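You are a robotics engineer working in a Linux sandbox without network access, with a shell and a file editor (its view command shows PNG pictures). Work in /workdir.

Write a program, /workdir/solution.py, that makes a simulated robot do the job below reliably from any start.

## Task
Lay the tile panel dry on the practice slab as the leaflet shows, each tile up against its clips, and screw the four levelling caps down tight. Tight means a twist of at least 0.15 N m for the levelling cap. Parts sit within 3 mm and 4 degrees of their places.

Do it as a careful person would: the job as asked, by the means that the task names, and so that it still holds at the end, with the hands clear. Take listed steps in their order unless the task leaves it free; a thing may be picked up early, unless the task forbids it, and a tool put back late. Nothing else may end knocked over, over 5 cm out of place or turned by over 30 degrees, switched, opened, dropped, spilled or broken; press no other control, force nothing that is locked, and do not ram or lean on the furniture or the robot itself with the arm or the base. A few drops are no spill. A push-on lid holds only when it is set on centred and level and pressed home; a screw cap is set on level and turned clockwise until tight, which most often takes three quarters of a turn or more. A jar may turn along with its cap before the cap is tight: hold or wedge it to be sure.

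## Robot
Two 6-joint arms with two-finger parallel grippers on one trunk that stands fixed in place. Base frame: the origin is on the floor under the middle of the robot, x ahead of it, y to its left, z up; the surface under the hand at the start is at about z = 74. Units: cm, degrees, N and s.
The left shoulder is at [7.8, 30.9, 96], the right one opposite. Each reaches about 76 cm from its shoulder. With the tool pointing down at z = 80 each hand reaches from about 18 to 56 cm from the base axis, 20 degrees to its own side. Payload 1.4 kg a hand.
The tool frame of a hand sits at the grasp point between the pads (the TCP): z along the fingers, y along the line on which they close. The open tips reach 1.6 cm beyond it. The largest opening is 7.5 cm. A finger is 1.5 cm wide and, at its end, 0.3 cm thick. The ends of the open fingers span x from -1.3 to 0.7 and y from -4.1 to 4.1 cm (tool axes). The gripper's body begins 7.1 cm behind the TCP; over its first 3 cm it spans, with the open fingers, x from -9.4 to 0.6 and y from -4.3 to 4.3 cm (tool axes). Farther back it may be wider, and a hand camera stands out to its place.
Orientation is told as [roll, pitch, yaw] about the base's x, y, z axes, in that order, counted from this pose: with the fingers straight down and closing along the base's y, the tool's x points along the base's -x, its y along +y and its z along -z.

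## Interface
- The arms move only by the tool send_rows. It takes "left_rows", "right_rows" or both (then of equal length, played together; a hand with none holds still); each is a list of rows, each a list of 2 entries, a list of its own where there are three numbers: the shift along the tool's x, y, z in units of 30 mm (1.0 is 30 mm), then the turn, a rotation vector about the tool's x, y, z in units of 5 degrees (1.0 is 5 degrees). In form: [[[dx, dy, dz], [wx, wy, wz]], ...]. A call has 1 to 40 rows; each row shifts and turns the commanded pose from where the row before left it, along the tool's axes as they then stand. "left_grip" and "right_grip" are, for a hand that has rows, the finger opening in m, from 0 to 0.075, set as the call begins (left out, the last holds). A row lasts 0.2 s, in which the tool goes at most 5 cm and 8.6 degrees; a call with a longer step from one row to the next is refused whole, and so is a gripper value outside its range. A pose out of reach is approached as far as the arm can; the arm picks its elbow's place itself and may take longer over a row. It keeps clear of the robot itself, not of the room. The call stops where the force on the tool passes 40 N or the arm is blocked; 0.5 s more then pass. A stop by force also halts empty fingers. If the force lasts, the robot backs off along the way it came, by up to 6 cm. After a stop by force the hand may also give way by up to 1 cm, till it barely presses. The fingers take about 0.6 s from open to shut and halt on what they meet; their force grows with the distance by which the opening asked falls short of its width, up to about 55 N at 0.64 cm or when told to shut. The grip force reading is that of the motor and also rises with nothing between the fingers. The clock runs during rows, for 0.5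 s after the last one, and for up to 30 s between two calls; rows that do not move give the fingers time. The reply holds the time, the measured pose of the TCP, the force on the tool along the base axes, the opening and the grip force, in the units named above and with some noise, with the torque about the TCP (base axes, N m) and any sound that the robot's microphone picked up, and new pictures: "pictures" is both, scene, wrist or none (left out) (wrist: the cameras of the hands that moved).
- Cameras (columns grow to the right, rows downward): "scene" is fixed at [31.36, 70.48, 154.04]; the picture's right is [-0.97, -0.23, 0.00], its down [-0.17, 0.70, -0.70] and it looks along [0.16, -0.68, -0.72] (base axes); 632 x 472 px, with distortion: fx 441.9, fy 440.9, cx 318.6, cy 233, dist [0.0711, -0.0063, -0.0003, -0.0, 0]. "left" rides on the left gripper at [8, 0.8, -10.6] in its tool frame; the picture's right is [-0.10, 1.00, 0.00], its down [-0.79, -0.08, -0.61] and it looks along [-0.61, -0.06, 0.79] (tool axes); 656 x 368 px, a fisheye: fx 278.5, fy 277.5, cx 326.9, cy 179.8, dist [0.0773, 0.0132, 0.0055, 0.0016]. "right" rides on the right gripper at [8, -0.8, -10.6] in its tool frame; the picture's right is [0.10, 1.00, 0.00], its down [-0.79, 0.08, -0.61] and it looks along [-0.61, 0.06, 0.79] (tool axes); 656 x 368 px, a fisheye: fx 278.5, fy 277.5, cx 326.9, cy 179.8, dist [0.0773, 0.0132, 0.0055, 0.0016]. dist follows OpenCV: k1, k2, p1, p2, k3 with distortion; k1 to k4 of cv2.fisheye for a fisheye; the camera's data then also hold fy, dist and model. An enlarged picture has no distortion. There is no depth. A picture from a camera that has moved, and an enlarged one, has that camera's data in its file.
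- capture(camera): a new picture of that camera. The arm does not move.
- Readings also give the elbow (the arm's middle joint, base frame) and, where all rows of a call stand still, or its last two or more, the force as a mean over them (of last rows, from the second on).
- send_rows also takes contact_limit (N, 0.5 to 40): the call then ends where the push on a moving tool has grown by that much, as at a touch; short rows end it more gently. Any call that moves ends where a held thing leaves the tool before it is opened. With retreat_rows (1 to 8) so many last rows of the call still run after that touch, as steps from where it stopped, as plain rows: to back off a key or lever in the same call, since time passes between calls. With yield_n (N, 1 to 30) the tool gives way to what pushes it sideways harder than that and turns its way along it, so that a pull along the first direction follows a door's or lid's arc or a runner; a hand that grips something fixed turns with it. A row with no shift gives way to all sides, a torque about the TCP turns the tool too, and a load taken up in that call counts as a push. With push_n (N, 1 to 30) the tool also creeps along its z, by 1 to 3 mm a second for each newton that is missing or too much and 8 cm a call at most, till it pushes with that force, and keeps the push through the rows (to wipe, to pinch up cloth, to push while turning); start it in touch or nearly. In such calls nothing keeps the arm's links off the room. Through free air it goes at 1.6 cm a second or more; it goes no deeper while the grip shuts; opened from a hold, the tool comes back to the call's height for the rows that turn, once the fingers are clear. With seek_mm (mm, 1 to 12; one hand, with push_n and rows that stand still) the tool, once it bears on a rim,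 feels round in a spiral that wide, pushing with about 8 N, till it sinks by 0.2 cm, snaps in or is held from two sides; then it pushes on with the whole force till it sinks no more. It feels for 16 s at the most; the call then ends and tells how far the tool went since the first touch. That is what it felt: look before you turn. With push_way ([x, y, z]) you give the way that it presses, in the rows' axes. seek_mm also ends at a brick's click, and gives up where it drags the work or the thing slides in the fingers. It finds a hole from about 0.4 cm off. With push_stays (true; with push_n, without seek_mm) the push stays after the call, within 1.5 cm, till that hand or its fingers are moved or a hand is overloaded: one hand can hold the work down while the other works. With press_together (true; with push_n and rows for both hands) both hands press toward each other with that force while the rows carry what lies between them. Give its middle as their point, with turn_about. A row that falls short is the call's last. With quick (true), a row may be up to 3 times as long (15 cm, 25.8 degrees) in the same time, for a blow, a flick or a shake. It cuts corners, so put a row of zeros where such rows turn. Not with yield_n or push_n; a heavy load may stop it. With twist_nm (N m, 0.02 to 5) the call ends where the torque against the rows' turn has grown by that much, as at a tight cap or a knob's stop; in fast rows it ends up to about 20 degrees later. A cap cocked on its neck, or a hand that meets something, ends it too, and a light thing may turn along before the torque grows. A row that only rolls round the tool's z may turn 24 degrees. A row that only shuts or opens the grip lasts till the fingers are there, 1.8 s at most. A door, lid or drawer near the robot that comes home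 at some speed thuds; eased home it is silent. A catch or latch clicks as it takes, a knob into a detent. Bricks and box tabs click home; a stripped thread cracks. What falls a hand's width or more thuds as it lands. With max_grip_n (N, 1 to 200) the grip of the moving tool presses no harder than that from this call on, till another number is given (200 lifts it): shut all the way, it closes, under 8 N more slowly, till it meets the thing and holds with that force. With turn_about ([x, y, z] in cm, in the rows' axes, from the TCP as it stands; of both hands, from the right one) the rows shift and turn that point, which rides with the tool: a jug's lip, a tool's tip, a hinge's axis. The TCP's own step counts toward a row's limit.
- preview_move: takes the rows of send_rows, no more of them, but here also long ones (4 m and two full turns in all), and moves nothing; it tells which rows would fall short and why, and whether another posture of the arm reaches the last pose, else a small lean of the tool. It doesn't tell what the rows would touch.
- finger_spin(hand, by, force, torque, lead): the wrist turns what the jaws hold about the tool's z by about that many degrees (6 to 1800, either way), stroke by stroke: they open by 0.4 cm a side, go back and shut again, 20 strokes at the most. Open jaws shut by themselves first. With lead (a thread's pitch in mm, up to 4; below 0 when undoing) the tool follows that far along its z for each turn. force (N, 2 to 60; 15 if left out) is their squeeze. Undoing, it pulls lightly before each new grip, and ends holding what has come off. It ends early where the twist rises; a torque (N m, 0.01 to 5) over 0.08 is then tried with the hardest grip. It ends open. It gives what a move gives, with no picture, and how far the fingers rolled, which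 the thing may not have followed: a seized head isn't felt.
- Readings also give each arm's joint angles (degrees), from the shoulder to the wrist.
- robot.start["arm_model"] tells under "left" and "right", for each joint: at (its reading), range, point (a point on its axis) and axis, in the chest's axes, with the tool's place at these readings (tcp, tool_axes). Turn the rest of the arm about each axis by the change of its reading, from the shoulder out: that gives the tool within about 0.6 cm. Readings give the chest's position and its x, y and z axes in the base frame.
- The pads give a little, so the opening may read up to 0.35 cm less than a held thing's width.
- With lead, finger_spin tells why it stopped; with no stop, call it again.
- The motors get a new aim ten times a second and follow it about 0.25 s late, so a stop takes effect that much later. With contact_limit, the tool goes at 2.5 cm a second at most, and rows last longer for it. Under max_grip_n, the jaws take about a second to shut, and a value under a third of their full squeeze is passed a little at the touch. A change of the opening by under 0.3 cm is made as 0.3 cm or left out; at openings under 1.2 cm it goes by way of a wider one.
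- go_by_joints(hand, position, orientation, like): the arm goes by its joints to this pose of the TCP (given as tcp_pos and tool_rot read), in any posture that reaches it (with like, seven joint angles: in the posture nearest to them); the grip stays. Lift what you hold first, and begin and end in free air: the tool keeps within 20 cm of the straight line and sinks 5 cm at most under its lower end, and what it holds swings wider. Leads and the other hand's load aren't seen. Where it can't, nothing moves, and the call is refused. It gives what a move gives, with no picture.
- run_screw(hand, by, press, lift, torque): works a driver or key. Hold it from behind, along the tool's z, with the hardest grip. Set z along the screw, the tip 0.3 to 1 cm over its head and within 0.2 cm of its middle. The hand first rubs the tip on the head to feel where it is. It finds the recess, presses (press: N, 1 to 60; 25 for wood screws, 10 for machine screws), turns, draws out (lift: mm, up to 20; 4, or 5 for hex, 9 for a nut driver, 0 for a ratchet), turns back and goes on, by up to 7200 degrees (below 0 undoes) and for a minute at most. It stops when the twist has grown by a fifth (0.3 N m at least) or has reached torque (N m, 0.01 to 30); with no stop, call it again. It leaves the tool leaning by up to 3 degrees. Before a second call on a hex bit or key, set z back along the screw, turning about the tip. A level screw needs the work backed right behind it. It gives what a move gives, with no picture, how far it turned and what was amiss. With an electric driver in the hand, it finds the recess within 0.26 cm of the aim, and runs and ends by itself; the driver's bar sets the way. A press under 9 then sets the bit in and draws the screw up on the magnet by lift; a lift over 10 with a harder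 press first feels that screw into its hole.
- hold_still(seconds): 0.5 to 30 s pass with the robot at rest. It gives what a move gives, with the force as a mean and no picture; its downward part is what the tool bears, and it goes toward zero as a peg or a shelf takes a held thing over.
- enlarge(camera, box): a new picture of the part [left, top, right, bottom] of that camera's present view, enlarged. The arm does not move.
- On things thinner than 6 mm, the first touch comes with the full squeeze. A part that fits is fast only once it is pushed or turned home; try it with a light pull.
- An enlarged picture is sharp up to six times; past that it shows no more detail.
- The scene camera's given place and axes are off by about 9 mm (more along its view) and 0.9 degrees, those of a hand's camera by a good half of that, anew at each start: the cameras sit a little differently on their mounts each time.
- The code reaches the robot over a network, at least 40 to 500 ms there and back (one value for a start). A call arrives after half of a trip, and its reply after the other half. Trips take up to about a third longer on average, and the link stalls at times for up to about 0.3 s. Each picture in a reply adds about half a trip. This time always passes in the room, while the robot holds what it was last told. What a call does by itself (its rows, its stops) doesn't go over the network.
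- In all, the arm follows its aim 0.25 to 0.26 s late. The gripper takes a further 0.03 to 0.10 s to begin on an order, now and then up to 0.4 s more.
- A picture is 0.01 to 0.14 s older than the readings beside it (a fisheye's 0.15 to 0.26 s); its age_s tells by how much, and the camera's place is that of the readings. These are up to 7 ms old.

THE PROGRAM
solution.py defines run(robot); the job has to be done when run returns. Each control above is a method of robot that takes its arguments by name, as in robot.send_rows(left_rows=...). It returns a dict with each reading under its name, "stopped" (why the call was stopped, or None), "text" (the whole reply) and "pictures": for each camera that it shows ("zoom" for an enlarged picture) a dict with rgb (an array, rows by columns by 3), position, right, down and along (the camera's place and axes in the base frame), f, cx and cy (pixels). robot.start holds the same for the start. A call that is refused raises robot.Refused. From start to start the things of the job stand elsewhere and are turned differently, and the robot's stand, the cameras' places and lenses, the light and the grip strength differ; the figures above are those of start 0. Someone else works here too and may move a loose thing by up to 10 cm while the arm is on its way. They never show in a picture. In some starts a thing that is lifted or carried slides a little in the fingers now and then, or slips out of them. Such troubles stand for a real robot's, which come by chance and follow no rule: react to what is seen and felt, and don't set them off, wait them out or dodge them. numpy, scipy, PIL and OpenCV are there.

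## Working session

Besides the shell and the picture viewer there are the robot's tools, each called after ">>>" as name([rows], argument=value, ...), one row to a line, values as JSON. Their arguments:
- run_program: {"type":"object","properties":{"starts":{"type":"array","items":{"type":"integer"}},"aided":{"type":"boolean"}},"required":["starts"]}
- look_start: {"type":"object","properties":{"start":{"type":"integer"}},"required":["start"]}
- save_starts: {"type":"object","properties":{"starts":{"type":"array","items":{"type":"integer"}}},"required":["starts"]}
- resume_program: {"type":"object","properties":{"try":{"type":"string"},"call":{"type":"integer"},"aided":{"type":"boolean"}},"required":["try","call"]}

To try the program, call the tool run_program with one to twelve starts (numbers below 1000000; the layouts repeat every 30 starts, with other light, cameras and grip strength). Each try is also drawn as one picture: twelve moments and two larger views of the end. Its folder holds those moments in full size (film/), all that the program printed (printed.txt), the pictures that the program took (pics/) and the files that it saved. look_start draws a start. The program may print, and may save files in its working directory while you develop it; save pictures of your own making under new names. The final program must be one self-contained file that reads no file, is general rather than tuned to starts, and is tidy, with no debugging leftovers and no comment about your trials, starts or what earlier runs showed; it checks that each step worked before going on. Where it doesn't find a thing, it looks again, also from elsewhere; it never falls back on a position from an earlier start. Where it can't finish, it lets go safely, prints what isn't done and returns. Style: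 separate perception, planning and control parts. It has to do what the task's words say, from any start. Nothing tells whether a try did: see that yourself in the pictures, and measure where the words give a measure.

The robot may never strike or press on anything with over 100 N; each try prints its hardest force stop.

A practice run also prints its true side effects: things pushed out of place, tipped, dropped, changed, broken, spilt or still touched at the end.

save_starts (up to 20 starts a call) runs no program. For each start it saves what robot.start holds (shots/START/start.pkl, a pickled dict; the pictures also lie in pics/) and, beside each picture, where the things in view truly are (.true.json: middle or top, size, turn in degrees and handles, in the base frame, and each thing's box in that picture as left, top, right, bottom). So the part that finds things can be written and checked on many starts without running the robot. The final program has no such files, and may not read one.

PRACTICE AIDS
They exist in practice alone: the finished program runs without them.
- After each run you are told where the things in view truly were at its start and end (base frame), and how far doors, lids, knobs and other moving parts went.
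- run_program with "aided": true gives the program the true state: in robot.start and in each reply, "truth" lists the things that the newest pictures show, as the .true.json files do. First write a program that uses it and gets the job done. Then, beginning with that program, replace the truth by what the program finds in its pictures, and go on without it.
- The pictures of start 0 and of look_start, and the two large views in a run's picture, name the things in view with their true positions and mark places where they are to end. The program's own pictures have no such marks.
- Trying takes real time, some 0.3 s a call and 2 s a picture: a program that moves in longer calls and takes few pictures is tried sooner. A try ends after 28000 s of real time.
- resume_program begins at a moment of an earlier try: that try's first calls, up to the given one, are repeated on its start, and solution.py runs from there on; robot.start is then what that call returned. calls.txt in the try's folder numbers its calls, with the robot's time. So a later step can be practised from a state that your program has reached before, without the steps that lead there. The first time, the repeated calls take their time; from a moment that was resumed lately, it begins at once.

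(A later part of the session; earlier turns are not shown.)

```bash
cd /workdir/dev; cat src/66_pushes.py src/70_arm.py
```

```text
# =============================================================================
# Planning: pushing a part along with both fingertips
# =============================================================================

PUSH_RUN_UP = 0.5


@dataclass
class Push:
    """tool: the pose at which the fingers just touch the part."""
    arm: object
    tool: np.ndarray
    direction: np.ndarray
    opening: float
    cost: float


def plan_push(arms, terrain, point, direction, opening, heights):
    """Fingers side by side behind a point of a part's side, which reaches over these heights."""
    sections = np.array(FINGER_SECTIONS[::-1]).T
    zs = np.arange(FINGER_TIP, -2.0, -0.05)
    profile = np.concatenate([np.c_[np.interp(zs, sections[0], xs), 0 * zs, zs] for xs in sections[1:3]])
    yaw, pushes = math.degrees(math.atan2(direction[1], direction[0])), []
    for arm, about, tilt in itertools.product(arms, (0, 180), (-15, 0, 10, 20, 27, 34, 40, 46)):
        rotation = tool_rotation(yaw + about, tilt)
        points = profile @ rotation.T
        lift = heights[0] - points[:, 2].min()
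        front = (points[points[:, 2] + lift < heights[1]] @ direction).max()
        tool = pose((*(point - direction * front)[:2], lift), rotation)
        start = shifted(tool, -direction * PUSH_RUN_UP)
        overhang = max(tilt if about else 42 - tilt, 0)
        cost = (strain(arm.calibration, np.array([start, shifted(start, UP * 3), shifted(tool, direction * 1.5)])).max()
                + terrain.crowding(start[None], opening, opening)[0] + (overhang / 35) ** 2 + max(tilt - 25, 0) / 40)
        pushes.append(Push(arm, tool, direction, opening, cost))
    best = min(pushes, key=lambda push: push.cost)
    return best if best.cost < HOPELESS else None


# =============================================================================
# Planning: turning a cap, stroke by stroke
# =============================================================================

STROKE_STEP, LONGEST_STROKE = 10, 180
CAP_GRIP_HEIGHT = 2.4


@dataclass
class Stroke:
    """A clockwise turn by an angle about the upright axis through a cap's foot.
    tool is the pose at which it begins for a cap that is right down."""
    arm: object
    foot: np.ndarray
    tool: np.ndarray
    angle: float
    opening: float
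    cost: float

    @property
    def grip_point(self):
        return apply(inverse(self.tool), self.foot + UP * CAP_GRIP_HEIGHT)

    def at(self, angle, height):
        """The tool's pose for a cap at that height; the fingertips stay clear of its flange."""
        return shifted(turned_about(self.tool, -UP * angle, self.foot), UP * max(height, 0.2))

    def angle_of(self, tool):
        return self.angle / 2 - twist_between(self.at(self.angle / 2, 0.0), tool)[5]

    def arc(self, start, end, height, pitch=0.0):
        angles = np.linspace(start, end, 2 + int(abs(end - start) / STROKE_STEP))[1:]
        return [self.at(angle, height - pitch * (angle - start) / 360) for angle in angles]


def plan_stroke(arms, parts, foot):
    """The stroke that is longest without straining the arm or crowding the hand."""
    terrain = Terrain([part for part in parts if norm(part.centre[:2] - foot[:2]) > 1])
    turns, strokes = np.array([flat_pose(foot, yaw) for yaw in range(200, -201, -STROKE_STEP)]), []
    for arm, tilt, gap in itertools.product(arms, (0, 10, 17, 24, 31, 38, 46, 52), (0.55, 0.35)):
        grip = pinch(0, tilt, (0, 0, CAP_GRIP_HEIGHT), 2.6)
        tools, opening = turns @ grip.tool, grip.opening(gap)
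        costs = np.maximum(*(strain(arm.calibration, shifted(tools, UP * height)) for height in (0.0, THREAD_LENGTH + 3)))
        costs += terrain.crowding(tools, grip.width, opening) + tilt / 100 + 0.55 - gap
        for steps in range(3, LONGEST_STROKE // STROKE_STEP + 1):
            worst = np.lib.stride_tricks.sliding_window_view(costs, steps + 1).max(axis=1)
            strokes.append(Stroke(arm, foot, tools[worst.argmin()], steps * STROKE_STEP, opening, worst.min() + 16 / steps))
    best = min(strokes, key=lambda stroke: stroke.cost)
    return best if best.cost < HOPELESS else None


# =============================================================================
# Control: moving a soft arm whose joints stick
# =============================================================================

ROW_SHIFT, ROW_TURN, MOST_ROWS = 30.0 / 10, 5.0, 40
JOINT_STIFFNESS = np.array([0.7, 1.4, 1.4, 0.11, 0.11, 0.11])


def read_pose(reply, hand):
    rotation = Rotation.from_euler("xyz", reply[hand + "_tool_rot"], degrees=True).as_matrix()
    return pose(reply[hand + "_tcp_pos"], rotation @ FINGERS_DOWN)


def eased(count):
    """Shares of a way for that many rows, starting and ending gently."""
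    speeds = np.minimum(np.minimum(np.arange(1, count + 1), np.arange(count, 0, -1)), 3)
    return np.cumsum(speeds) / speeds.sum()


class Stopped(Exception):
    """The robot has ended a move by itself: the hand met something, or lost what it held."""


class Lag:
    """By how many degrees each joint trails its command, learnt by a Kalman filter for each.

    The terms are a middle, the friction against either way, the growth of both with the lever of
    the hand's weight, and the sag under a load."""

    USUAL = [(0.03, -0.13, -0.38, 0.08, -0.03, 0.03), (0.35, 1.47, 0.9, 0.75, 0.7, 0.63),
             (0.0, -0.1, 0.0, 0.0, 0.35, 0.0), (0.0, 0.28, 0.0, 0.15, 0.0, 0.0), (1.0,) * 6]
    SIGMAS = [(0.1, 0.12, 0.22, 0.15, 0.07, 0.1), (0.05, 0.07, 0.1, 0.1, 0.05, 0.06),
              (0.0, 0.1, 0.25, 0.2, 0.15, 0.0), (0.0, 0.05, 0.2, 0.1, 0.05, 0.0), (0.35,) * 6]
    SCATTER = np.array([0.12, 0.22, 0.33, 0.26, 0.13, 0.14])

    def __init__(self):
        self.weights = np.array(self.USUAL).T
        self.spread = np.array([np.diag(sigmas ** 2) for sigmas in np.array(self.SIGMAS).T])

    @staticmethod
    def terms(directions, levers, sag):
        return np.stack([np.ones(6), directions, levers / 10, directions * levers / 10, sag], 1)

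    def lead(self, *state):
        return (self.weights * self.terms(*state)).sum(axis=1)

    def learn(self, trails, directions, levers, sag):
        terms = self.terms(directions, levers, sag)
        misfits = trails - (self.weights * terms).sum(axis=1)
        for j in np.flatnonzero(directions):
            shared = self.spread[j] @ terms[j]
            expected = terms[j] @ shared + self.SCATTER[j] ** 2
            gain = shared / max(expected, misfits[j] ** 2 / 6)
            self.weights[j] += gain * misfits[j]
            self.spread[j] -= np.outer(gain, shared)


class Arm:
    """One arm. It leads its commands by the joints' lag, and by what they give under a force.

    load is the weight in the hand and its point in the tool frame; bend is the part of the
    command that makes the tool press on something. The command is reckoned from the rows sent,
    and drifts; reckoned counts the calls since it was last set outright."""

    def __init__(self, robot, hand):
        self.robot, self.hand, self.side = robot, hand, 1 if hand == "left" else -1
        start = robot.start
        self.linkage = Linkage(self.side, start["chest position"])
        self.eye = Eye(self.linkage, start["pictures"][hand], read_pose(start, hand))
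        self.calibration, self.lag = self.eye.calibration, Lag()
        self.load, self.bend, self.came, self.reckoned = None, np.zeros(6), np.zeros(6), 0
        self.aim = read_pose(start, hand)
        self.joints, self.slack = self.linkage.joints(self.aim), np.zeros(6)
        self._take(start)
        self.goal = self.posture

    @property
    def tool(self):
        return self.calibration.tool(self.joints, self.slack)

    @property
    def posture(self):
        """The joints' readings without their play."""
        return self.joints - self.calibration.play * self.slack

    @property
    def command(self):
        return self.linkage.joints(self.aim)

    def _take(self, reply):
        """Takes up the readings of a reply; the joints and the tool's pose refine each other."""
        coarse = np.delete(reply[self.hand + "_joint angles"], 2)
        weights = 1 / np.array([0.006] * 3 + [0.03] * 3)
        slope = derivative(self.linkage.tool, coarse) * weights[:, None]
        misfit = twist_between(self.linkage.tool(coarse), read_pose(reply, self.hand)) * weights
        joints = coarse + np.linalg.solve(slope.T @ slope + np.eye(6) / 0.03 ** 2, slope.T @ misfit)
        self.slack = np.clip(self.slack + (joints - self.joints) / self.calibration.play, -1, 1)
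        self.calibration.travel(joints - self.joints)
        self.joints, self.opening = joints, reply[self.hand + "_grip_width"]
        self.force, self.moment = np.array(reply[self.hand + "_contact_force"]), np.array(reply[self.hand + "_moment"])  # DEV
        return reply

    def give(self, posture, force, point):
        """By how much the joints give when the tool exerts a force (N) at a point of its own frame."""
        slope = derivative(lambda joints: self.calibration.tool(joints, 0.0) @ pose(point), posture)
        return slope[:3].T @ np.degrees(force) / 100 / JOINT_STIFFNESS

    def _burden(self, posture):
        """The levers of the hand's weight, and the sag under the load."""
        sag = np.zeros(6) if self.load is None else self.give(posture, UP * self.load[0], self.load[1])
        return self.linkage.levers(posture), sag

    def _rows(self, aims):
        rows = []
        for aim in aims:
            step = inverse(self.aim) @ aim
            shift, spin = step[:3, 3], turn_vector(step[:3, :3])
            parts = max(1, math.ceil(norm(shift) / 4.9), math.ceil(norm(spin) / 8.5))
            for i in range(parts):
                along = turn(spin * i / parts).T @ shift / parts
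                rows.append([(along / ROW_SHIFT).tolist(), (spin / parts / ROW_TURN).tolist()])
            self.aim = aim
        return rows

    def send(self, commands, opening=None, **options):
        """Plays joint commands as rows. Gives the last reply."""
        self.came, self.reckoned = np.zeros(6), self.reckoned + 1
        rows = self._rows([self.linkage.tool(np.clip(command, LOWEST_JOINTS + 0.5, HIGHEST_JOINTS - 0.5))
                           for command in commands])
        if opening is not None:
            options[self.hand + "_grip"] = min(max(opening, 0.0), WIDEST_OPENING) / 100
        for first in range(0, len(rows), MOST_ROWS):
            try:
                reply = self._take(self.robot.send_rows(**{self.hand + "_rows": rows[first:first + MOST_ROWS]}, **options))
                reason = reply["stopped"] or ("out of reach" in reply["text"] and "out of reach")
            except self.robot.Refused as refusal:
                reason = f"refused: {refusal}"
            if reason:
                self.take_aim()
                raise Stopped(reason)
        return reply

    def _at_ease(self):
        """The command with which the arm stays where it is and presses on nothing."""
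        return self.joints + self.lag.lead(np.zeros(6), *self._burden(self.joints))

    def set_command(self, joints):
        """Sets the command outright, to joint angles near the present ones. Gives whether the robot took it."""
        aim = self.linkage.tool(joints)
        angles = Rotation.from_matrix(aim[:3, :3] @ FINGERS_DOWN).as_euler("xyz", degrees=True)
        before = self.tool  # DEV
        try:
            self._take(self.robot.go_by_joints(hand=self.hand, position=aim[:3, 3].tolist(), orientation=angles.tolist(),
                                               like=np.insert(self.joints, 2, 0.0).tolist()))
        except self.robot.Refused:
            print("   refused")  # DEV
            return False
        REC.note(tag="sync", hand=self.hand, calls=self.reckoned, jump=twist_between(before, self.tool))  # DEV
        self.aim, self.reckoned = aim, 0
        return True

    def take_aim(self):
        """Sets the command anew where the arm stands. The robot changes it by itself whenever either arm is stopped."""
        joints = np.clip(self._at_ease(), LOWEST_JOINTS + 3, HIGHEST_JOINTS - 3)
        if not any(self.set_command(joints + lift * np.array([0, -1, 0.5, 0, 0, 0])) for lift in (0.0, 0.5, 1.5, 3.0)):
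            self.aim, self.reckoned = self.linkage.tool(self.joints), math.inf
        self.goal, self.bend = self.posture, np.zeros(6)

    def cancel_drift(self, calls):
        if self.reckoned >= calls:
            self.set_command(self.command)

    def relax(self):
        """Takes the push out of the arm, so that it stays put when it is freed."""
        self.send([self._at_ease()])
        self.goal, self.bend = self.posture, np.zeros(6)

    def follow(self, postures, speeds, opening=None, press=None, **options):
        """Moves through the postures, to each at about so many cm a row. Gives the ways the joints last turned.

        press is a force and its point; it builds up on the way, and the arm then goes on from its
        last goal rather than from where it is, and so keeps its push. With a limit on their
        squeeze among the options, the jaws get to their opening before the arm sets out."""
        way = np.array([self.posture if press is None else self.goal, *postures])
        bend = np.zeros(6) if press is None else self.give(way[-1], *press)
        tools = [self.linkage.tool(posture) for posture in way]
        steps = [twist_between(a, b) for a, b in zip(tools, tools[1:])]
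        lengths = np.cumsum([0.0] + [max(norm(step[:3]) / speed, norm(step[3:]) / min(4 * speed, 7.5), 1e-6)
                                     for step, speed in zip(steps, np.broadcast_to(speeds, len(steps)))])
        count = math.ceil(max(lengths[-1] + min(lengths[-1], 2), np.abs(bend - self.bend).max() / 0.8))
        shares = np.r_[0, eased(count)]
        timed = np.stack([np.interp(shares * lengths[-1], lengths, angles) for angles in way.T], 1)
        commands, directions, run = self._led(timed)
        commands += self.bend + np.outer(shares, bend - self.bend)
        self.send([self.command, *commands] if "max_grip_n" in options else commands, opening, **options)
        self.goal, self.bend = way[-1], bend
        if press is None:
            self.slack = np.where(run > 1.5, directions, self.slack)
        REC.note(tag="follow", hand=self.hand, q=self.joints, cmd=self.command, goal=self.goal, dirs=directions, run=run, bend=bend, slack=self.slack, load=self.load, press=press, tool=self.tool)  # DEV
        return directions * (run > 1.0)

    def _led(self, timed):
        """Commands that lead each joint along its timed angles. Small turns back are left out."""
        ahead, directions, run = self.command - self.bend - timed[0], np.zeros(6), np.zeros(6)
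        commands, held, burden = [], timed[0].copy(), self._burden(timed[-1])
        for i, posture in enumerate(timed[1:], 1):
            coming = np.sign(timed[i:] - timed[i - 1:-1])
            same_way = np.cumprod(coming == coming[0], axis=0).sum(axis=0)
            stretch = timed[i - 1 + same_way, np.arange(6)] - held
            going = (np.abs(stretch) > 0.08) | (coming[0] == directions)
            going &= (posture - held) * coming[0] > 0
            run = np.where(going, np.where(coming[0] == directions, run, 0) + np.abs(posture - held), run)
            directions = np.where(going, coming[0], directions)
            ahead = np.where(going, self.lag.lead(directions, *burden) + self.calibration.play * directions, ahead)
            if i == 1:
                commands.append(held + ahead)
            held = np.where(going, posture, held)
            commands.append(held + ahead)
        return np.array(commands), directions, run

    def travel(self, postures, speeds, opening=None):
        """Moves through free air, so that the lag can be learnt once the arm has come to rest.
        If it ends far off, the command is not what it was reckoned to be."""
        self.came = self.follow(postures, speeds, opening)
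        if norm(twist_between(self.linkage.tool(self.posture), self.linkage.tool(self.goal))[:3]) > 1.0:
            print("   far off", twist_between(self.linkage.tool(self.posture), self.linkage.tool(self.goal)))  # DEV
            self.take_aim()
            self.follow(postures[-1:], 1.0)

    def glide(self, tools, speeds, opening=None, press=None, **options):
        """Moves the tool along straight lines through some poses."""
        postures, paces = [], []
        start = self.tool if press is None else self.calibration.tool(self.goal, 0.0)
        for a, b, speed in zip([start, *tools], tools, np.broadcast_to(speeds, len(tools))):
            twist = twist_between(a, b)
            count = 1 + int(max(norm(twist[:3]) / 1.5, norm(twist[3:]) / 5))
            postures += [self.calibration.joints(moved(a, twist * (i + 1) / count)) for i in range(count)]
            paces += [speed] * count
        self.follow(postures, paces, opening, press, **options)

    def grip(self, opening, **options):
        self.send([self.command], opening, **options)

    def picture(self):
        """A picture from the hand's camera once the arm has come to rest."""
        came, pictures = self.came, self.send([self.command], pictures="wrist")["pictures"]
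        REC.note(tag="lag", hand=self.hand, trail=self.command - self.joints, came=came, burden=self._burden(self.joints), lead=self.lag.lead(came, *self._burden(self.joints)), weights=self.lag.weights.copy())  # DEV
        self.lag.learn(self.command - self.joints, came, *self._burden(self.joints))
        return (pictures if self.hand in pictures else self.robot.capture(camera=self.hand)["pictures"])[self.hand]

    def look(self, closely=None):
        """Takes a picture and, if points are given, an enlarged one round them."""
        look = self.eye.look([self.picture()], self.joints, self.slack, self.opening)
        if closely is not None:
            self.enlarge(look, closely)
        return look

    def enlarge(self, look, points):
        wide = look.views[0]
        pixels = wide.project(look.in_camera(points))
        half = np.clip(np.ptp(pixels, axis=0).max() / 2 + 12, 60, 150)
        middle = np.clip((pixels.min(axis=0) + pixels.max(axis=0)) / 2, half, wide.size - half)
        box = [int(v) for v in (*(middle - half), *(middle + half))]
        look.views.append(View(self.robot.enlarge(camera=self.hand, box=box)["pictures"]["zoom"], self.eye.grey))
```

```bash
cd /workdir/dev; cat src/80_skills.py src/82_hands.py
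```

```text
# =============================================================================
# Control: looking about
# =============================================================================

PARKING = (28.0, 42.0, 96.0)
FIRST_VIEWS = [((36, 12, 97), -20, 10), ((34, 22, 104), -30, 25), ((36, 4, 102), 0, 20), ((40, 26, 98), -55, 10)]
SLAB_VIEWS = [(24, -30, 10, 0), (20, -85, 0, 12), (22, 45, 15, -10), (19, 0, 28, 0)]
BOARD_VIEWS = [(6, 26, 10), (6, 38, 10), (-13, 38, 0), (-13, 26, 0)]
CLOSE_VIEWS = [(-80, 0), (0, 0), (-45, 15), (40, 10)]


class Lookout:
    """Both arms, one at a time, and the scene that they keep in view. held is the part in the
    busy arm's hand and grip tells how it sits there; taken tells how it sat when it was taken, or last slid."""

    def __init__(self, robot):
        self.arms = [Arm(robot, hand) for hand in ("left", "right")]
        self.scene = Scene()
        self.busy = list(self.arms)
        self.held = self.grip = self.taken = None

    def _move(self, arm, posture, opening=None):
        points = [finger_points(*sorted((round(arm.opening, 1), round(opening or arm.opening, 1)))), HAND_BODY]
        if self.held is not None:
            shape = self.held.kind.shape
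            points.append(apply(inverse(self.grip.tool), np.r_[shape.corners, shape.points]))
        way = passage(arm.calibration, Terrain(self.scene.others(self.held)), arm.posture, posture, np.concatenate(points))
        arm.travel(way, [2.5] + [3.0 if self.held else 4.0] * (len(way) - 3) + [1.2, 1.2], opening)

    def park(self, arm):
        self._move(arm, arm.linkage.joints(pose(np.multiply(PARKING, (1, arm.side, 1)), tool_rotation(0))))
        self.busy.remove(arm)

    def use(self, arm):
        for other in [other for other in self.busy if other is not arm]:
            self.park(other)
        if arm not in self.busy:
            arm.take_aim()
        self.busy = [arm]

    def travel(self, arm, tool, opening=None):
        self.use(arm)
        if self.held is None:
            arm.cancel_drift(20)
        self._move(arm, arm.calibration.joints(tool), opening)

    def look(self, arm, closely=None):
        """Takes pictures, and corrects the arm's calibration if the slab shows in them."""
        look = arm.look(closely)
        if self.held is not None:
            self.held.pose = look.tool @ inverse(self.grip.tool)
        before = look.tool  # DEV
        look.anchored = arm.eye.learn_from_slab(look, self.scene.parts)
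        REC.note(tag="look", hand=arm.hand, eye=look.eye, tool=look.tool, pred=before, ok=look.anchored, fit=arm.eye.last and (arm.eye.last.agreement, arm.eye.last.seen), grey=arm.eye.grey, w=look.opening, nv=len(look.views), parts=[(p.kind.name, p.pose, p.placed) for p in self.scene.parts])  # DEV
        return look

    def view(self, arm, point, distance, yaw, tilt, roll=0.0, closely=None):
        """A look at a point, or None where the arm can't get one."""
        tool = viewpoint(arm.calibration, np.array(point, float), distance, yaw, tilt, roll)
        if tool is None:
            return None
        self.travel(arm, tool, WIDEST_OPENING)
        return self.look(arm, closely)

    def find_slab(self, arm):
        self.use(arm)
        for position, yaw, tilt in FIRST_VIEWS:
            if arm.eye.knows_slab:
                break
            tool = pose(np.multiply(position, (1, arm.side, 1)), tool_rotation(yaw * arm.side, tilt))
            self._move(arm, arm.linkage.joints(tool), WIDEST_OPENING)
            arm.eye.find_slab(arm.picture(), arm.joints, arm.slack, arm.opening)
        return arm.eye.knows_slab

    def calibrate(self, arm):
        """Learns the arm's errors from looks at the slab and at its own fingers."""
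        fingers_seen = 0
        for distance, yaw, tilt, roll in SLAB_VIEWS:
            look = self.view(arm, (0, 3 * arm.side, 0), distance, yaw * arm.side, tilt, roll * arm.side)
            if look is not None and fingers_seen < 2:
                arm.enlarge(look, apply(look.tool, [(0, 4.5, 1.5), (0, -4.5, -2)]))
                fingers_seen += arm.eye.learn_from_fingers(look)

    def survey(self, arm):
        for x, y, tilt in BOARD_VIEWS:
            look = self.view(arm, (x, y * arm.side, BOARD_Z), 30, 0, tilt)
            if look is not None:
                self.scene.update(look)

    def nearest_arm(self, point):
        """The arm whose shoulder is nearest to a point; the busy one is kept unless it is much farther."""
        return min(self.arms, key=lambda arm: norm(apply(arm.calibration.base, arm.linkage.shoulder) - point)
                   - 8 * (arm in self.busy))

    def search_round(self, point, kind):
        """Looks for what is lacking of a kind: first round a point, then all over the bench."""
        spots = [np.array((x, y, BOARD_Z)) for x in (-14, 0, 14) for y in range(-45, 46, 15)]
        spots.sort(key=lambda spot: norm(spot - point))
        for spot, yaw in [(point, 0), (point, 40), (point, -40)] + [(spot, 0) for spot in spots]:
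            if kind not in self.scene.lacking():
                break
            look = self.view(self.nearest_arm(spot), spot, 26, yaw, 10)
            if look is not None:
                self.scene.update(look)
        return kind not in self.scene.lacking()

    def inspect(self, place, part, from_here=False):
        """Looks at a part from one side after another till it is plain whether it sits in a place.
        Gives None if it does not show."""
        guess, looks, credits = part.pose, [], []
        for yaw, tilt in [(None, None)] * from_here + CLOSE_VIEWS:
            corners = apply(part.pose, part.kind.shape.corners)
            arm = self.busy[0] if yaw is None else self.nearest_arm(part.centre)
            look = self.look(arm, corners) if yaw is None else self.view(
                arm, part.centre, 15 + part.kind.shape.radius / 2, yaw * arm.side, tilt, closely=corners)
            if look is None or not look.anchored:
                print(f"   #{REC.n} inspect", yaw, "no look" if look is None else "not anchored")  # DEV
                continue
            looks.append(look)
            credits = self.scene.refine(part, guess, looks)
            print(f"   #{REC.n} inspect", yaw, np.array(credits), place.error(part), "sd", np.sqrt(np.diag(part.spread)), place.admits(part), place.is_plain(part)); REC.note(tag="rest", kind=part.kind.name, pose=part.pose, place=place.pose)  # DEV
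            if sum(credits) > (1.0 if part.kind is TRIM else 0.75) and place.is_plain(part):
                break
        return place.admits(part) if credits else None


# =============================================================================
# Control: taking a part, setting it down, pushing it, turning a cap
# =============================================================================

GRIP_FORCE = {"tile": 45, "trim": 50, "clip": 30, "cap": 25}
WEIGHT = {"tile": 1.1, "trim": 0.4, "clip": 0.03, "cap": 0.1}
DOWN_FORCE, SLIDE_FORCE, PUSH_FORCE, SCREW_FORCE = 1.2, 0.8, 1.0, 1.0
SCREW_SQUEEZE, SNUG_TWIST, TIGHT_TWIST = 55, 0.08, 0.21
RUNNING_SPEED, TIGHTENING_SPEED, TIGHTENING_ANGLE = 1.9, 0.19, 24


class Hands(Lookout):
    """What the hands do with the parts."""

    def approach(self, route):
        """Brings a hand over a part and looks at it from there. Gives the pick, if the part is still there."""
        part, pick = route.part, route.pick()
        for _ in range(3):
            if pick is None:
                break
            self.travel(pick.arm, pick_hover(pick.tool), WIDEST_OPENING if pick.opening < 4 else pick.opening)
            planned = pick.tool
            self.scene.update(self.look(pick.arm, apply(part.pose, part.kind.shape.corners)))
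            if part not in self.scene.parts:
                break
            pick = route.renew(self.scene.others(part), pick)
            if pick is not None and np.all(np.abs(twist_between(planned, pick.tool)) < (1.5, 1.5, 1.5, 10, 10, 10)):
                return pick
        return None

    @staticmethod
    def _close_in(arm, tool):
        """Repeats the end of a move while the arm has stuck short of it. Gives whether it has got there."""
        for _ in range(2):
            if np.all(np.abs(twist_between(tool, arm.tool)[:3]) < (0.3, 0.3, 0.18)):
                break
            arm.glide([tool], 0.3)
        print("   at", _, twist_between(tool, arm.tool))  # DEV
        return norm(twist_between(tool, arm.tool)[:3]) < 0.7

    def holds(self, arm, grip):
        return 0.08 < arm.opening and -0.45 < arm.opening - grip.width < 0.6

    def take(self, part, pick):
        """Takes a part from its hover. Gives whether the hand holds it."""
        arm = pick.arm
        arm.glide([backed_off(pick.tool, 3.2), backed_off(pick.tool, 1.0), pick.tool], (1.0, 0.9, 0.5), pick.opening)
        arrived = self._close_in(arm, pick.tool)
        if arrived:
            arm.grip(0.0, max_grip_n=GRIP_FORCE[part.kind.sort])
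        print("   width", arm.opening, pick.grip.width)  # DEV
        if arrived and self.holds(arm, pick.grip):
            self.held, self.grip = part, grip_made(part, pick, arm.tool, arm.opening)
            self.taken = self.grip
            arm.load = WEIGHT[part.kind.sort], apply(inverse(self.grip.tool), part.kind.shape.centre)
        else:
            arm.grip(pick.opening)
            part.failed_grips.append((arm.hand, pick.grip))
        arm.glide([backed_off(arm.tool, 3.0)], 0.8)
        return self.held is not None

    def measure_grip(self, arm):
        """Looks how the part sits in the hand. Gives by how far its corners differ from what was thought."""
        part, corners = self.held, self.held.kind.shape.corners
        look = self.look(arm, apply(arm.tool @ inverse(self.grip.tool), corners))
        if not self.holds(arm, self.grip):
            raise Stopped("the part has slipped out")
        thought = part.pose = look.tool @ inverse(self.grip.tool)
        found, slid = find_in_hand(part.kind, look.tool @ inverse(self.taken.tool), look, self.scene.others(part))
        if found is not None:
            part.pose, self.grip = found, Grip(inverse(found) @ look.tool, self.grip.width)
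            self.taken = self.grip if slid else self.taken
        print(f"   #{REC.n} grip", found is not None, "SLID" * slid, twist_between(inverse(look.tool) @ thought, inverse(self.grip.tool)), look.anchored)  # DEV
        REC.note(tag="grip", kind=part.kind.name, pose=part.pose, guess=thought)  # DEV
        return np.linalg.norm(apply(part.pose, corners) - apply(thought, corners), axis=1).max()

    def bring(self, route, arm, aside):
        """Carries the held part to over where it is to be set down. Gives the put, if there is one."""
        for _ in range(3):
            put = route.put(arm, self.grip, aside)
            if put is None:
                break
            self.travel(arm, put.poses[0] @ self.grip.tool)
            if self.measure_grip(arm) < 0.6:
                break
        return put

    def descend(self, arm, put):
        """Lowers the held part in stages till it touches down. Gives False if it comes to rest too high."""
        touch, height = put.poses[1], put.way.height
        corners = self.held.kind.shape.corners
        print("   hover", twist_between(put.poses[0], self.held.pose))  # DEV
        for level in np.linspace(height, -0.2, 2 + int(height / 1.3))[1:]:
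            arm.glide([shifted(touch, UP * level) @ self.grip.tool], 0.4)
            rise = (apply(arm.tool @ inverse(self.grip.tool), corners) - apply(touch, corners))[:, 2].max() - max(level, 0)
            print(f"   level {level:.1f} rise {rise:.2f}", twist_between(shifted(touch, UP * max(level, 0)), arm.tool @ inverse(self.grip.tool)))  # DEV
            if rise > (0.6 if level > 0 else 0.48):
                return False
        return True

    def slide(self, arm, stage, goal):
        """Pushes the held part down and up against its guides. Gives False if it has run well past them."""
        point = apply(inverse(goal @ self.grip.tool), stage.point)
        aim, force = shifted(goal, 0.12 * stage.push - 0.1 * UP), SLIDE_FORCE * stage.push - DOWN_FORCE * UP
        for _ in range(4):
            arm.glide([aim @ self.grip.tool], 0.2 if stage.push.any() else 1.2, press=(force, point))
            short = (stage.point - apply(arm.tool, point)) * stage.push
            yaw = twist_between(goal @ self.grip.tool, arm.tool)[5]
            print("   slide", force, "miss", apply(arm.tool, point) - stage.point, twist_between(goal @ self.grip.tool, arm.tool)[3:])  # DEV
            if not stage.push.any() or short.min() < -0.5 or (short.max() < 0.08 and abs(yaw) < 0.9):
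                break
            force = force + 0.7 * stage.push * (short > 0.08)
            aim = turned_about(aim, -UP * yaw * 0.8 * (abs(yaw) > 0.6), stage.point)
        return short.min() > -0.75

    def seat(self, arm, put):
        """Takes the held part along its way. Gives whether it is to be let go where it has got to."""
        stages = zip(put.way.stages[1:], put.poses[2:])
        if not self.descend(arm, put):
            return False
        if put.way.binds:
            with contextlib.suppress(Stopped):
                for stage, goal in stages:
                    self.slide(arm, stage, goal)
            return True
        if not all(self.slide(arm, stage, goal) for stage, goal in stages):
            return False
        if not put.is_final:
            return True
        self.measure_grip(arm)
        print("   seen", twist_between(put.poses[-1], self.held.pose))  # DEV
        guided = np.abs(put.way.stages[-1].push) + UP
        return (np.abs(twist_between(put.poses[-1], self.held.pose)[:3]) * guided).max() < 0.42

    def set_down(self, route, arm):
        """Carries the held part on and lets go of it; if it won't go into its place, on a spare spot.
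        Gives the put, or None if the part is still held."""
        for aside in False, False, False, True, True:
            put = self.bring(route, arm, aside)
            if put is None:
                continue
            print(f"  #{REC.n} put", put.is_final, desc(put.poses[-1] @ self.grip.tool), round(put.cost, 1), put.way.stages[-1].push)  # DEV
            if self.seat(arm, put):
                self.release(arm, put.way.rest)
                return put
            arm.relax()
            arm.glide([shifted(arm.tool, UP * put.way.height)], 0.5)
        return None

    def release(self, arm, rest):
        """Lets go of the held part, which should come to rest at that pose, and backs off."""
        part, grip = self.held, self.grip
        self.held = self.grip = arm.load = None
        part.pose, part.spread = rest, spread_of(0.15, 1.5)
        terrain = Terrain(self.scene.others(part))
        gap = min((RELEASE_GAP, 0.4, 0.7), key=lambda gap: terrain.crowding(arm.tool[None], grip.width, grip.opening(gap))[0] - gap)
        self._withdraw(arm, grip.opening(gap))

    @staticmethod
    def _withdraw(arm, opening):
        arm.relax()
        arm.grip(opening)
        arm.glide([backed_off(arm.tool, 1.5), backed_off(arm.tool, 5.0)], (0.5, 1.2))
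        arm.grip(WIDEST_OPENING)

    def let_go(self):
        """Sets the held part down on whatever lies under it."""
        arm, part = self.busy[0], self.held
        hanging = arm.tool @ inverse(self.grip.tool)
        drop = Terrain(self.scene.others(part)).gaps(hanging[None], part.kind.shape.skin[0], (0.0,))[0][0]
        with contextlib.suppress(Stopped):
            arm.glide([shifted(arm.tool, -UP * drop)], 0.5)
        self.release(arm, arm.tool @ inverse(self.grip.tool))

    def push(self, push, distance):
        """Pushes a part over that distance, up to its stop."""
        arm = push.arm
        start, end = (shifted(push.tool, push.direction * way) for way in (-PUSH_RUN_UP, distance + 0.1))
        self.travel(arm, shifted(start, UP * 2.5), push.opening)
        self.look(arm)
        arm.glide([start], 0.5)
        if self._close_in(arm, start):
            arm.glide([push.tool], 0.25)
            for strength in PUSH_FORCE * np.array([1.0, 1.8, 2.6]):
                arm.glide([end], 0.2, press=(push.direction * strength, UP * FINGER_TIP))
                print("   pushed", strength, twist_between(end, arm.tool))  # DEV
                if twist_between(arm.tool, end)[:3] @ push.direction < 0.2:
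                    break
            arm.relax()
        back = shifted(arm.tool, -push.direction * 0.5)
        arm.glide([back, shifted(back, UP * 4.5)], (0.4, 1.2))
        arm.grip(WIDEST_OPENING)

    def _reach_round(self, stroke, angle, height):
        """Brings the open jaws round a cap."""
        self.travel(stroke.arm, backed_off(stroke.at(angle, height), 3.0), stroke.opening)
        self.look(stroke.arm)
        stroke.arm.glide([stroke.at(angle, height)], 0.7)

    @staticmethod
    def _turn(stroke, start, end, height, speed, twist):
        """Grips a cap anew at one angle of a stroke and turns it to another, or till it withstands a twist (N m).
        Gives how far it has turned, and whether it has met that twist."""
        arm, press = stroke.arm, (-UP * SCREW_FORCE, stroke.grip_point)
        arm.glide(stroke.arc(stroke.angle_of(arm.tool), start, height), RUNNING_SPEED, stroke.opening, max_grip_n=SCREW_SQUEEZE)
        arm.cancel_drift(6)
        try:
            arm.glide(stroke.arc(start, end, height, THREAD_PITCH), speed, 0.0, press, max_grip_n=SCREW_SQUEEZE, twist_nm=twist)
        except Stopped as stop:
            print(f"   #{REC.n} h {height:.2f} twist {twist:.2f} met after {stroke.angle_of(arm.tool) - start:.1f}", str(stop)[:60])  # DEV
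            if "torque" not in str(stop):
                raise
            return stroke.angle_of(arm.tool) - start, True
        print(f"   #{REC.n} h {height:.2f} twist {twist:.2f} Mz {arm.moment[2]:.2f} w {arm.opening}", twist_between(stroke.at(end, height - THREAD_PITCH * (end - start) / 360), arm.tool))  # DEV
        return end - start, False

    def _tighten(self, stroke, height):
        """Turns a cap slowly till it withstands the full twist from the outset. Gives False if it still runs freely."""
        start, free_turns = (stroke.angle - TIGHTENING_ANGLE) / 2, 0
        for _ in range(6):
            turned, met = self._turn(stroke, start, start + TIGHTENING_ANGLE, height, TIGHTENING_SPEED, TIGHT_TWIST)
            free_turns += not met
            if (met and turned < 6) or free_turns == 2:
                break
        return met

    def screw(self, stroke, height):
        """Runs a cap down from that height till it is snug, and then tightens it. Gives whether it has got tight."""
        self._reach_round(stroke, 0, height)
        snug_twist, tight = SNUG_TWIST, False
        for _ in range(math.ceil((height + 0.6) / THREAD_PITCH * 360 / stroke.angle) + 1):
            turned, snug = self._turn(stroke, 0, stroke.angle, height, RUNNING_SPEED, snug_twist)
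            height -= THREAD_PITCH * turned / 360
            if snug:
                snug_twist = min(1.3 * snug_twist, 0.15)
                if tight := self._tighten(stroke, height):
                    break
        self._withdraw(stroke.arm, stroke.opening)
        return tight

    def unscrew(self, stroke, height):
        """Loosens a cap by one stroke."""
        self._reach_round(stroke, stroke.angle, height)
        self._turn(stroke, stroke.angle, 0, height, RUNNING_SPEED, 4 * TIGHT_TWIST)
        self._withdraw(stroke.arm, stroke.opening)

    def recover(self):
        """After a stop: notes whether the held part has slipped out, and lifts the hands clear."""
        for arm in self.busy:
            with contextlib.suppress(Stopped):
                arm.relax()
            if self.held is not None and not self.holds(arm, self.grip):
                self.held.pose = arm.tool @ inverse(self.grip.tool)
                self.scene.lose(self.held)
                self.held = self.grip = arm.load = None
            with contextlib.suppress(Stopped):
                if self.held is None:
                    arm.grip(arm.opening + 0.6)
                arm.glide([backed_off(arm.tool, 3.0)], 0.8)
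```

```bash
cd /workdir/dev; cat src/90_job.py; cat rec.py; cat lib2.py
```

```text
# =============================================================================
# The job
# =============================================================================

MOST_TRIES, MOST_ROUNDS = 12, 4
PUSH_OPENING, LARGEST_GAP, HIGHEST_TIGHT_CAP = 6.8, 0.15, 0.65


class Job:
    """Works through the leaflet's steps, and goes back to whatever is found out of its place."""

    def __init__(self, robot):
        self.hands = Hands(robot)
        self.scene, self.steps = self.hands.scene, leaflet_steps()
        self.places = [place for step in self.steps for place in step]
        self.caps = sorted(self.steps[-1], key=lambda cap: cap.pose[0, 3])

    def attempt(self, action, *arguments, times=1):
        """Carries out an action; where the robot stops it, the hands are lifted clear before the next time."""
        for _ in range(times):
            try:
                return action(*arguments)
            except Stopped as stop:
                print(f"#{REC.n} STOPPED in {action.__name__}:", stop)  # DEV
                self.hands.recover()
        return None

    def get_ready(self, arm):
        if not self.hands.find_slab(arm):
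            return False
        self.hands.calibrate(arm)
        self.hands.survey(arm)
        return True

    def loose(self, kind):
        """The loose parts of a kind; if one of them lies on the slab, that one."""
        parts = [part for part in self.scene.parts if part.kind is kind and not part.placed]
        return [part for part in parts if over_slab(part.centre)] or parts

    def route_to(self, place):
        parts = [self.hands.held] if self.hands.held else self.loose(place.kind)
        return best_route(self.hands.arms, parts, self.scene.parts, place) if parts else None

    def next_place(self):
        """The open place of the earliest step; of several, the one that is begun or else the hardest to serve."""
        for step in self.steps:
            places = [place for place in step if place.part is None]
            if places:
                begun = [place for place in places if place.tries]
                return begun[0] if begun else max(places, key=lambda place: getattr(self.route_to(place), "cost", 0))
        return None

    def find_missing(self):
        while self.scene.missing:
            part = self.scene.missing[-1]
            print(f"#{REC.n} looking for", part.kind.name, part.centre)  # DEV
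            self.hands.search_round(np.array([*part.centre[:2], 0.0]), part.kind)
            self.scene.missing.pop()

    def carry(self, route):
        """Takes a part along one leg of a route. Gives the put, or None if that has not worked."""
        hands = self.hands
        if hands.held is None:
            pick = hands.approach(route)
            if pick is None:
                print(f"#{REC.n} {route.place.name}: no pick after the approach", route.part in self.scene.parts)  # DEV
                if route.part not in self.scene.parts:
                    self.scene.lose(route.part)
                return None
            print(f"#{REC.n} {route.place.name}: {pick.arm.hand} {desc(pick.tool)} cost {route.cost:.1f} lean {lean_of(route.part.pose):.0f}")  # DEV
            if not hands.take(route.part, pick):
                return None
            hands.measure_grip(pick.arm)
        return hands.set_down(route, hands.busy[0])

    def push_home(self, place, part, sits):
        """Pushes a tile up to its clips if there is a gap. Gives whether it was pushed.
        Tight caps are loosened for that only if the tile does not sit."""
        gap, clamps = place.gap(part), [cap for cap in self.caps if cap.tight and cap.borders(place)]
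        if gap < LARGEST_GAP or (sits and clamps):
            return False
        for cap in clamps:
            self.loosen(cap)
        point = place.pose[:3, 3] + place.outward * (2.5 + gap) - Y_AXIS * np.sign(place.pose[1, 3])
        push = plan_push(self.hands.arms, Terrain(self.scene.parts), point, -place.outward, PUSH_OPENING, (0.3, 0.95))
        print(f"  #{REC.n} push {gap:.2f}", push and (push.arm.hand, desc(push.tool), round(push.cost, 1)))  # DEV
        if push is not None:
            self.hands.push(push, gap)
            part.pose = place.pose
        return push is not None

    def confirm(self, place, part, from_here=False):
        """Checks that a part sits in its place, and pushes it there if that is all it lacks."""
        sits = self.hands.inspect(place, part, from_here)
        for _ in range(2):
            if sits is None or not self.push_home(place, part, sits):
                break
            sits = self.hands.inspect(place, part, True)
        place.part, part.placed = part if sits else None, bool(sits)
        if not sits: print(f"#{REC.n} NOT SEATED", place.name, sits)  # DEV
        if sits is None:
            self.scene.lose(part)

    def serve(self, place):
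        """One try at a place."""
        self.find_missing()
        route = self.route_to(place)
        if route is None:
            print(f"#{REC.n} no part for", place.name)  # DEV
            if not self.hands.search_round(place.pose[:3, 3], place.kind):
                place.tries += MOST_TRIES // 3
            return
        part, free_hand = route.part, self.hands.held is None
        stuck = free_hand and route.pick() is None
        if stuck: print(f"#{REC.n} no pick for", place.name, part.centre, lean_of(part.pose))  # DEV
        if free_hand and (place.admits(part) or stuck and norm(place.error(part)[:3]) < 2):
            self.confirm(place, part)
        elif stuck:
            self.scene.lose(part)
        elif (put := self.carry(route)) is not None and put.is_final:
            self.confirm(place, part, True)

    def review(self, places):
        """Checks that parts still sit in their places. Clips that tiles lie on can't be seen."""
        covered = [place for place in places if place.kind is CLIP
                   and any(other.part and other.kind.sort == "tile" and other.borders(place) for other in self.places)]
        for place in sorted(places, key=lambda place: place.pose[1, 3] * -self.hands.busy[0].side):
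            if place.part is not None and place not in covered:
                print(f"#{REC.n} review", place.name)  # DEV
                self.attempt(self.confirm, place, place.part, times=3)

    def lay(self):
        """Fills the open places. Gives whether it has filled them all."""
        while (place := self.next_place()) is not None and place.tries < MOST_TRIES:
            REC.checkpoint(self)  # DEV
            place.tries += 1
            self.attempt(self.serve, place)
            if place.part is None and place.tries % 4 == 0 and self.hands.held is None:
                self.review([other for other in self.places if other.borders(place)])
        return place is None

    def stroke_for(self, cap):
        """A stroke that turns a cap, if there is one, and the cap's height on its thread."""
        height = float(np.clip(cap.error(cap.part)[2], 0, THREAD_LENGTH))
        return plan_stroke(self.hands.arms, self.scene.parts, cap.pose[:3, 3]), height

    def loosen(self, cap):
        stroke, height = self.stroke_for(cap)
        if stroke is not None:
            print(f"#{REC.n} loosen", cap.name)  # DEV
            cap.tight = False
            self.hands.unscrew(stroke, height)

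    def tighten(self, cap):
        """Screws a cap tight and checks that it is down on the tiles; one that has jammed higher up is freed."""
        stroke, height = self.stroke_for(cap)
        if stroke is None:
            return
        print(f"#{REC.n} tighten {cap.name}: {stroke.arm.hand} {stroke.angle} {desc(stroke.tool)} cost {stroke.cost:.1f} h {height:.2f}")  # DEV
        tight = self.hands.screw(stroke, height)
        cap.part.pose = cap.pose
        self.confirm(cap, cap.part, True)
        if tight and cap.part is not None:
            cap.tight = True
            if cap.error(cap.part)[2] > HIGHEST_TIGHT_CAP:
                self.loosen(cap)

    def undone(self):
        return [place.name + (" is not tight" if place.part else " is not in place") for place in self.places
                if place.part is None or (place.kind is CAP and not place.tight)]

    def work(self):
        """Setting the caps on may jolt the outer tiles and tightening may drag them, so each is followed by a review."""
        for _ in range(MOST_ROUNDS):
            if not self.undone() or not self.lay():
                break
            REC.checkpoint(self)  # DEV
            self.review([place for place in self.places if place.outward is not None])
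            for cap in self.caps:
                if not cap.tight and all(place.part for place in self.places):
                    REC.checkpoint(self)  # DEV
                    self.attempt(self.tighten, cap)
            REC.checkpoint(self)  # DEV
            self.review([place for place in self.places if place.kind is not CAP])

    def finish(self):
        if self.hands.held is not None:
            self.attempt(self.hands.let_go)
        for arm in list(self.hands.busy):
            self.attempt(self.hands.park, arm, times=3)
        undone = self.undone()
        print("Not done: " + "; ".join(undone) + "." if undone else "The panel is laid and its caps are tight.")


def run(robot):
    job = Job(robot)
    if all(job.attempt(job.get_ready, arm, times=3) for arm in job.hands.arms):
        job.work()
    job.finish()


# ---- dev recorder
import pickle as _pk,copy as _cp,time as _tm,os as _os,datetime as _dt
_T0=_dt.datetime.now();_LIMIT=100*60
def _real():return (_dt.datetime.now()-_T0).total_seconds()
class _Enough(BaseException):pass
np.set_printoptions(precision=2,suppress=True,linewidth=170)
def desc(T):
    y=T[:3,1];return f'{T[:3,3].round(1)} yaw{math.degrees(math.atan2(-y[0],y[1])):.0f} t{math.degrees(math.asin(-T[2,0])):.0f} r{math.degrees(math.asin(y[2])):.0f}'
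_ARM=('aim','joints','slack','goal','opening','bend')
class _Rec:
    def __init__(s,robot):
        s._r=robot;s.Refused=robot.Refused;s.start=robot.start;s._f=open('rec.pkl','wb');s.n=0;s.t=0;s._put('start',{},robot.start)
    def _put(s,name,kw,r):
        r=dict(r);r['pictures']={k:{a:b for a,b in p.items() if a!='rgb'} for k,p in r.get('pictures',{}).items()}
        if name=='start':s._start=r
        _pk.dump((name,kw,r),s._f);s._f.flush()
    def note(s,**kw):_pk.dump(('note',kw,s.n),s._f);s._f.flush()
    def checkpoint(s,job):
        h=job.hands;P=job.scene.parts;print(f'-- #{s.n} t {s.t:.0f} real {_real():.0f} cpu {_tm.process_time():.0f}')
        if h.held is None:s.note(tag='ck',start=s._start,n=s.n,busy=[a.hand for a in h.busy],
            arms=[dict({k:getattr(a,k) for k in _ARM},cal=(a.calibration.state,a.calibration.spread,a.calibration.base),grey=a.eye.grey,lag=(a.lag.weights,a.lag.spread)) for a in h.arms],
            parts=[(p.kind.name,p.pose,p.spread,p.credit,p.placed) for p in P],places=[(P.index(p.part) if p.part in P else None,p.tries,getattr(p,'tight',False)) for p in job.places])
    def restore(s,ck):
        s.start=s._start=ck['start'];job=Job(s);h=job.hands;K={k.name:k for k in STOCK}
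        for a,d in zip(h.arms,ck['arms']):
            for k in _ARM:setattr(a,k,d[k])
            a.calibration.state,a.calibration.spread,a.calibration.base=d['cal'];a.eye.grey=d['grey'];a.eye.knows_slab=True;a.lag.weights,a.lag.spread=d['lag']
        h.busy=[a for a in h.arms if a.hand in ck['busy']];job.scene.parts=P=[Part(K[p[0]],*p[1:]) for p in ck['parts']]
        for p,(i,t,tight) in zip(job.places,ck['places']):p.part=None if i is None else P[i];p.tries=t;p.tight=tight
        return job
    def __getattr__(s,name):
        f=getattr(s._r,name)
        def g(**kw):
            if _real()>_LIMIT:raise _Enough()
            try:r=f(**kw)
            except s.Refused as e:
                _pk.dump(('refused',kw,str(e)),s._f);raise
            s.n+=1;s.t=r.get('time',s.t);s._put(name,kw,r);return r
        return g
_run=run
def run(robot):
    global REC
    REC=_Rec(robot)
    import sys;out=sys.stdout;sys.stdout=open('log.txt','w',buffering=1)
    try:_run(REC)
    except _Enough:print('TIME LIMIT')
    finally:
        print(f'END #{REC.n} t {REC.t:.0f} real {_real():.0f} cpu {_tm.process_time():.0f}');sys.stdout=out;print(''.join(open('log.txt').readlines()[-2:])[-260:])
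exec(open('/workdir/dev/lib.py').read())
KINDS={k.name:k for k in STOCK}
def looks(run):
    """the looks of a run, with the notes that follow them"""
    R=records(run);o=[];pics=[]
    for e in R:
        if e[0]=='note':
            n=e[1]
            if n.get('tag')=='look':o.append(dict(n,n=e[2],pics=pics[-n['nv']:],notes=[]))
            elif o and e[2]==o[-1]['n']:o[-1]['notes'].append(n)
        elif e[0] not in('refused','start'):pics+=list(e[2]['pictures'].values())
    return o
def mklook(d):
    l=Look([View(dict(p,rgb=cv2.imread(p['file'])[...,::-1].copy()),d['grey']) for p in d['pics']],d['eye'],d['tool'],d['w'],d['ok'])
    l.parts=[Part(KINDS[k],p,spread_of(.1,1),1,pl) for k,p,pl in d['parts']];return l
def show(run,ns,out,view=-1,cols=3,sc=.6,dots=True):
    L=looks(run);ims=[]
    for n in ns:
        d=min(L,key=lambda d:abs(d['n']-n));l=mklook(d);v=l.views[view];im=img(v)
        for t in d['notes']:
            if 'pose' in t and dots:drawres(im,KINDS[t['kind']],t['pose'],l,v,[p for p in l.parts if norm(p.pose[:3,3]-t['pose'][:3,3])>1.5])
        im=im[::-1,::-1].copy();cv2.putText(im,str(d['n']),(5,25),0,.9,(255,255,0),2);ims.append(im)
    mont(ims,cols,out,sc)
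import json
KN={'black brick tile':BLACK,'white brick tile':WHITE,'green brick tile':GREEN,'levelling clip':CLIP,'edge trim':TRIM,'levelling cap':CAP}
def things(s):return json.load(open(glob.glob(f'/workdir/shots/{s%30}/pics/*scene.true.json')[0]))['things']
def slab_at(s):
    c=[t for t in things(s) if 'cap' in t['name']][0]['centre'];return np.array([c[0]-12,c[1]-41,76.2])
def true_parts(s):
    S=slab_at(s);o=[]
    for t in things(s):
        k=KN[t['name']];h={'tile':1.0,'clip':3.2,'trim':1.3,'cap':3.4}[k.sort]
        p=Part(k,flat_pose(np.array(t['centre'])-S-UP*h/2,t['yaw']+90));p.tilt=t['tilt'];p.t=t;o.append(p)
    return o
def truths(run):
    o={}
    for e in records(run):
        if e[0] not in('note','refused') and e[2].get('truth'):o[e[2]['_n']]=[t for t in e[2]['truth'] if t['name'] in KN]
    return o
def slab_of(run):
    s=int(run.split('start')[1])%30;return np.array(SL[s]+(76.2,))
SL={1:(50,4),3:(50,4),6:(55,4),8:(50,-11),9:(50,-11),11:(45,4),12:(55,9),14:(47,-11),16:(45,-1),19:(50,-6),26:(55,-6),28:(50,4)}
H={'tile':1.0,'clip':3.2,'trim':1.3,'cap':3.4}
def tparts(T,S):
    o=[]
    for t in T:
        k=KN[t['name']];p=Part(k,flat_pose(np.array(t['centre'])-S-UP*H[k.sort]/2,t['yaw']+90),spread_of(.1,1));p.tilt=t['tilt'];o.append(p)
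    return o
def tlooks(run):
    TR=truths(run);S=slab_of(run);L=looks(run)
    for d in L:
        T=TR.get(d['n']-d['nv']+1) or TR.get(d['n']) or [];d['true']=tparts(T,S)
    return L
def desc(T):
    y=T[:3,1];return f'{T[:3,3].round(1)} yaw{math.degrees(math.atan2(-y[0],y[1])):.0f} t{math.degrees(math.asin(-T[2,0])):.0f} r{math.degrees(math.asin(y[2])):.0f}'
```

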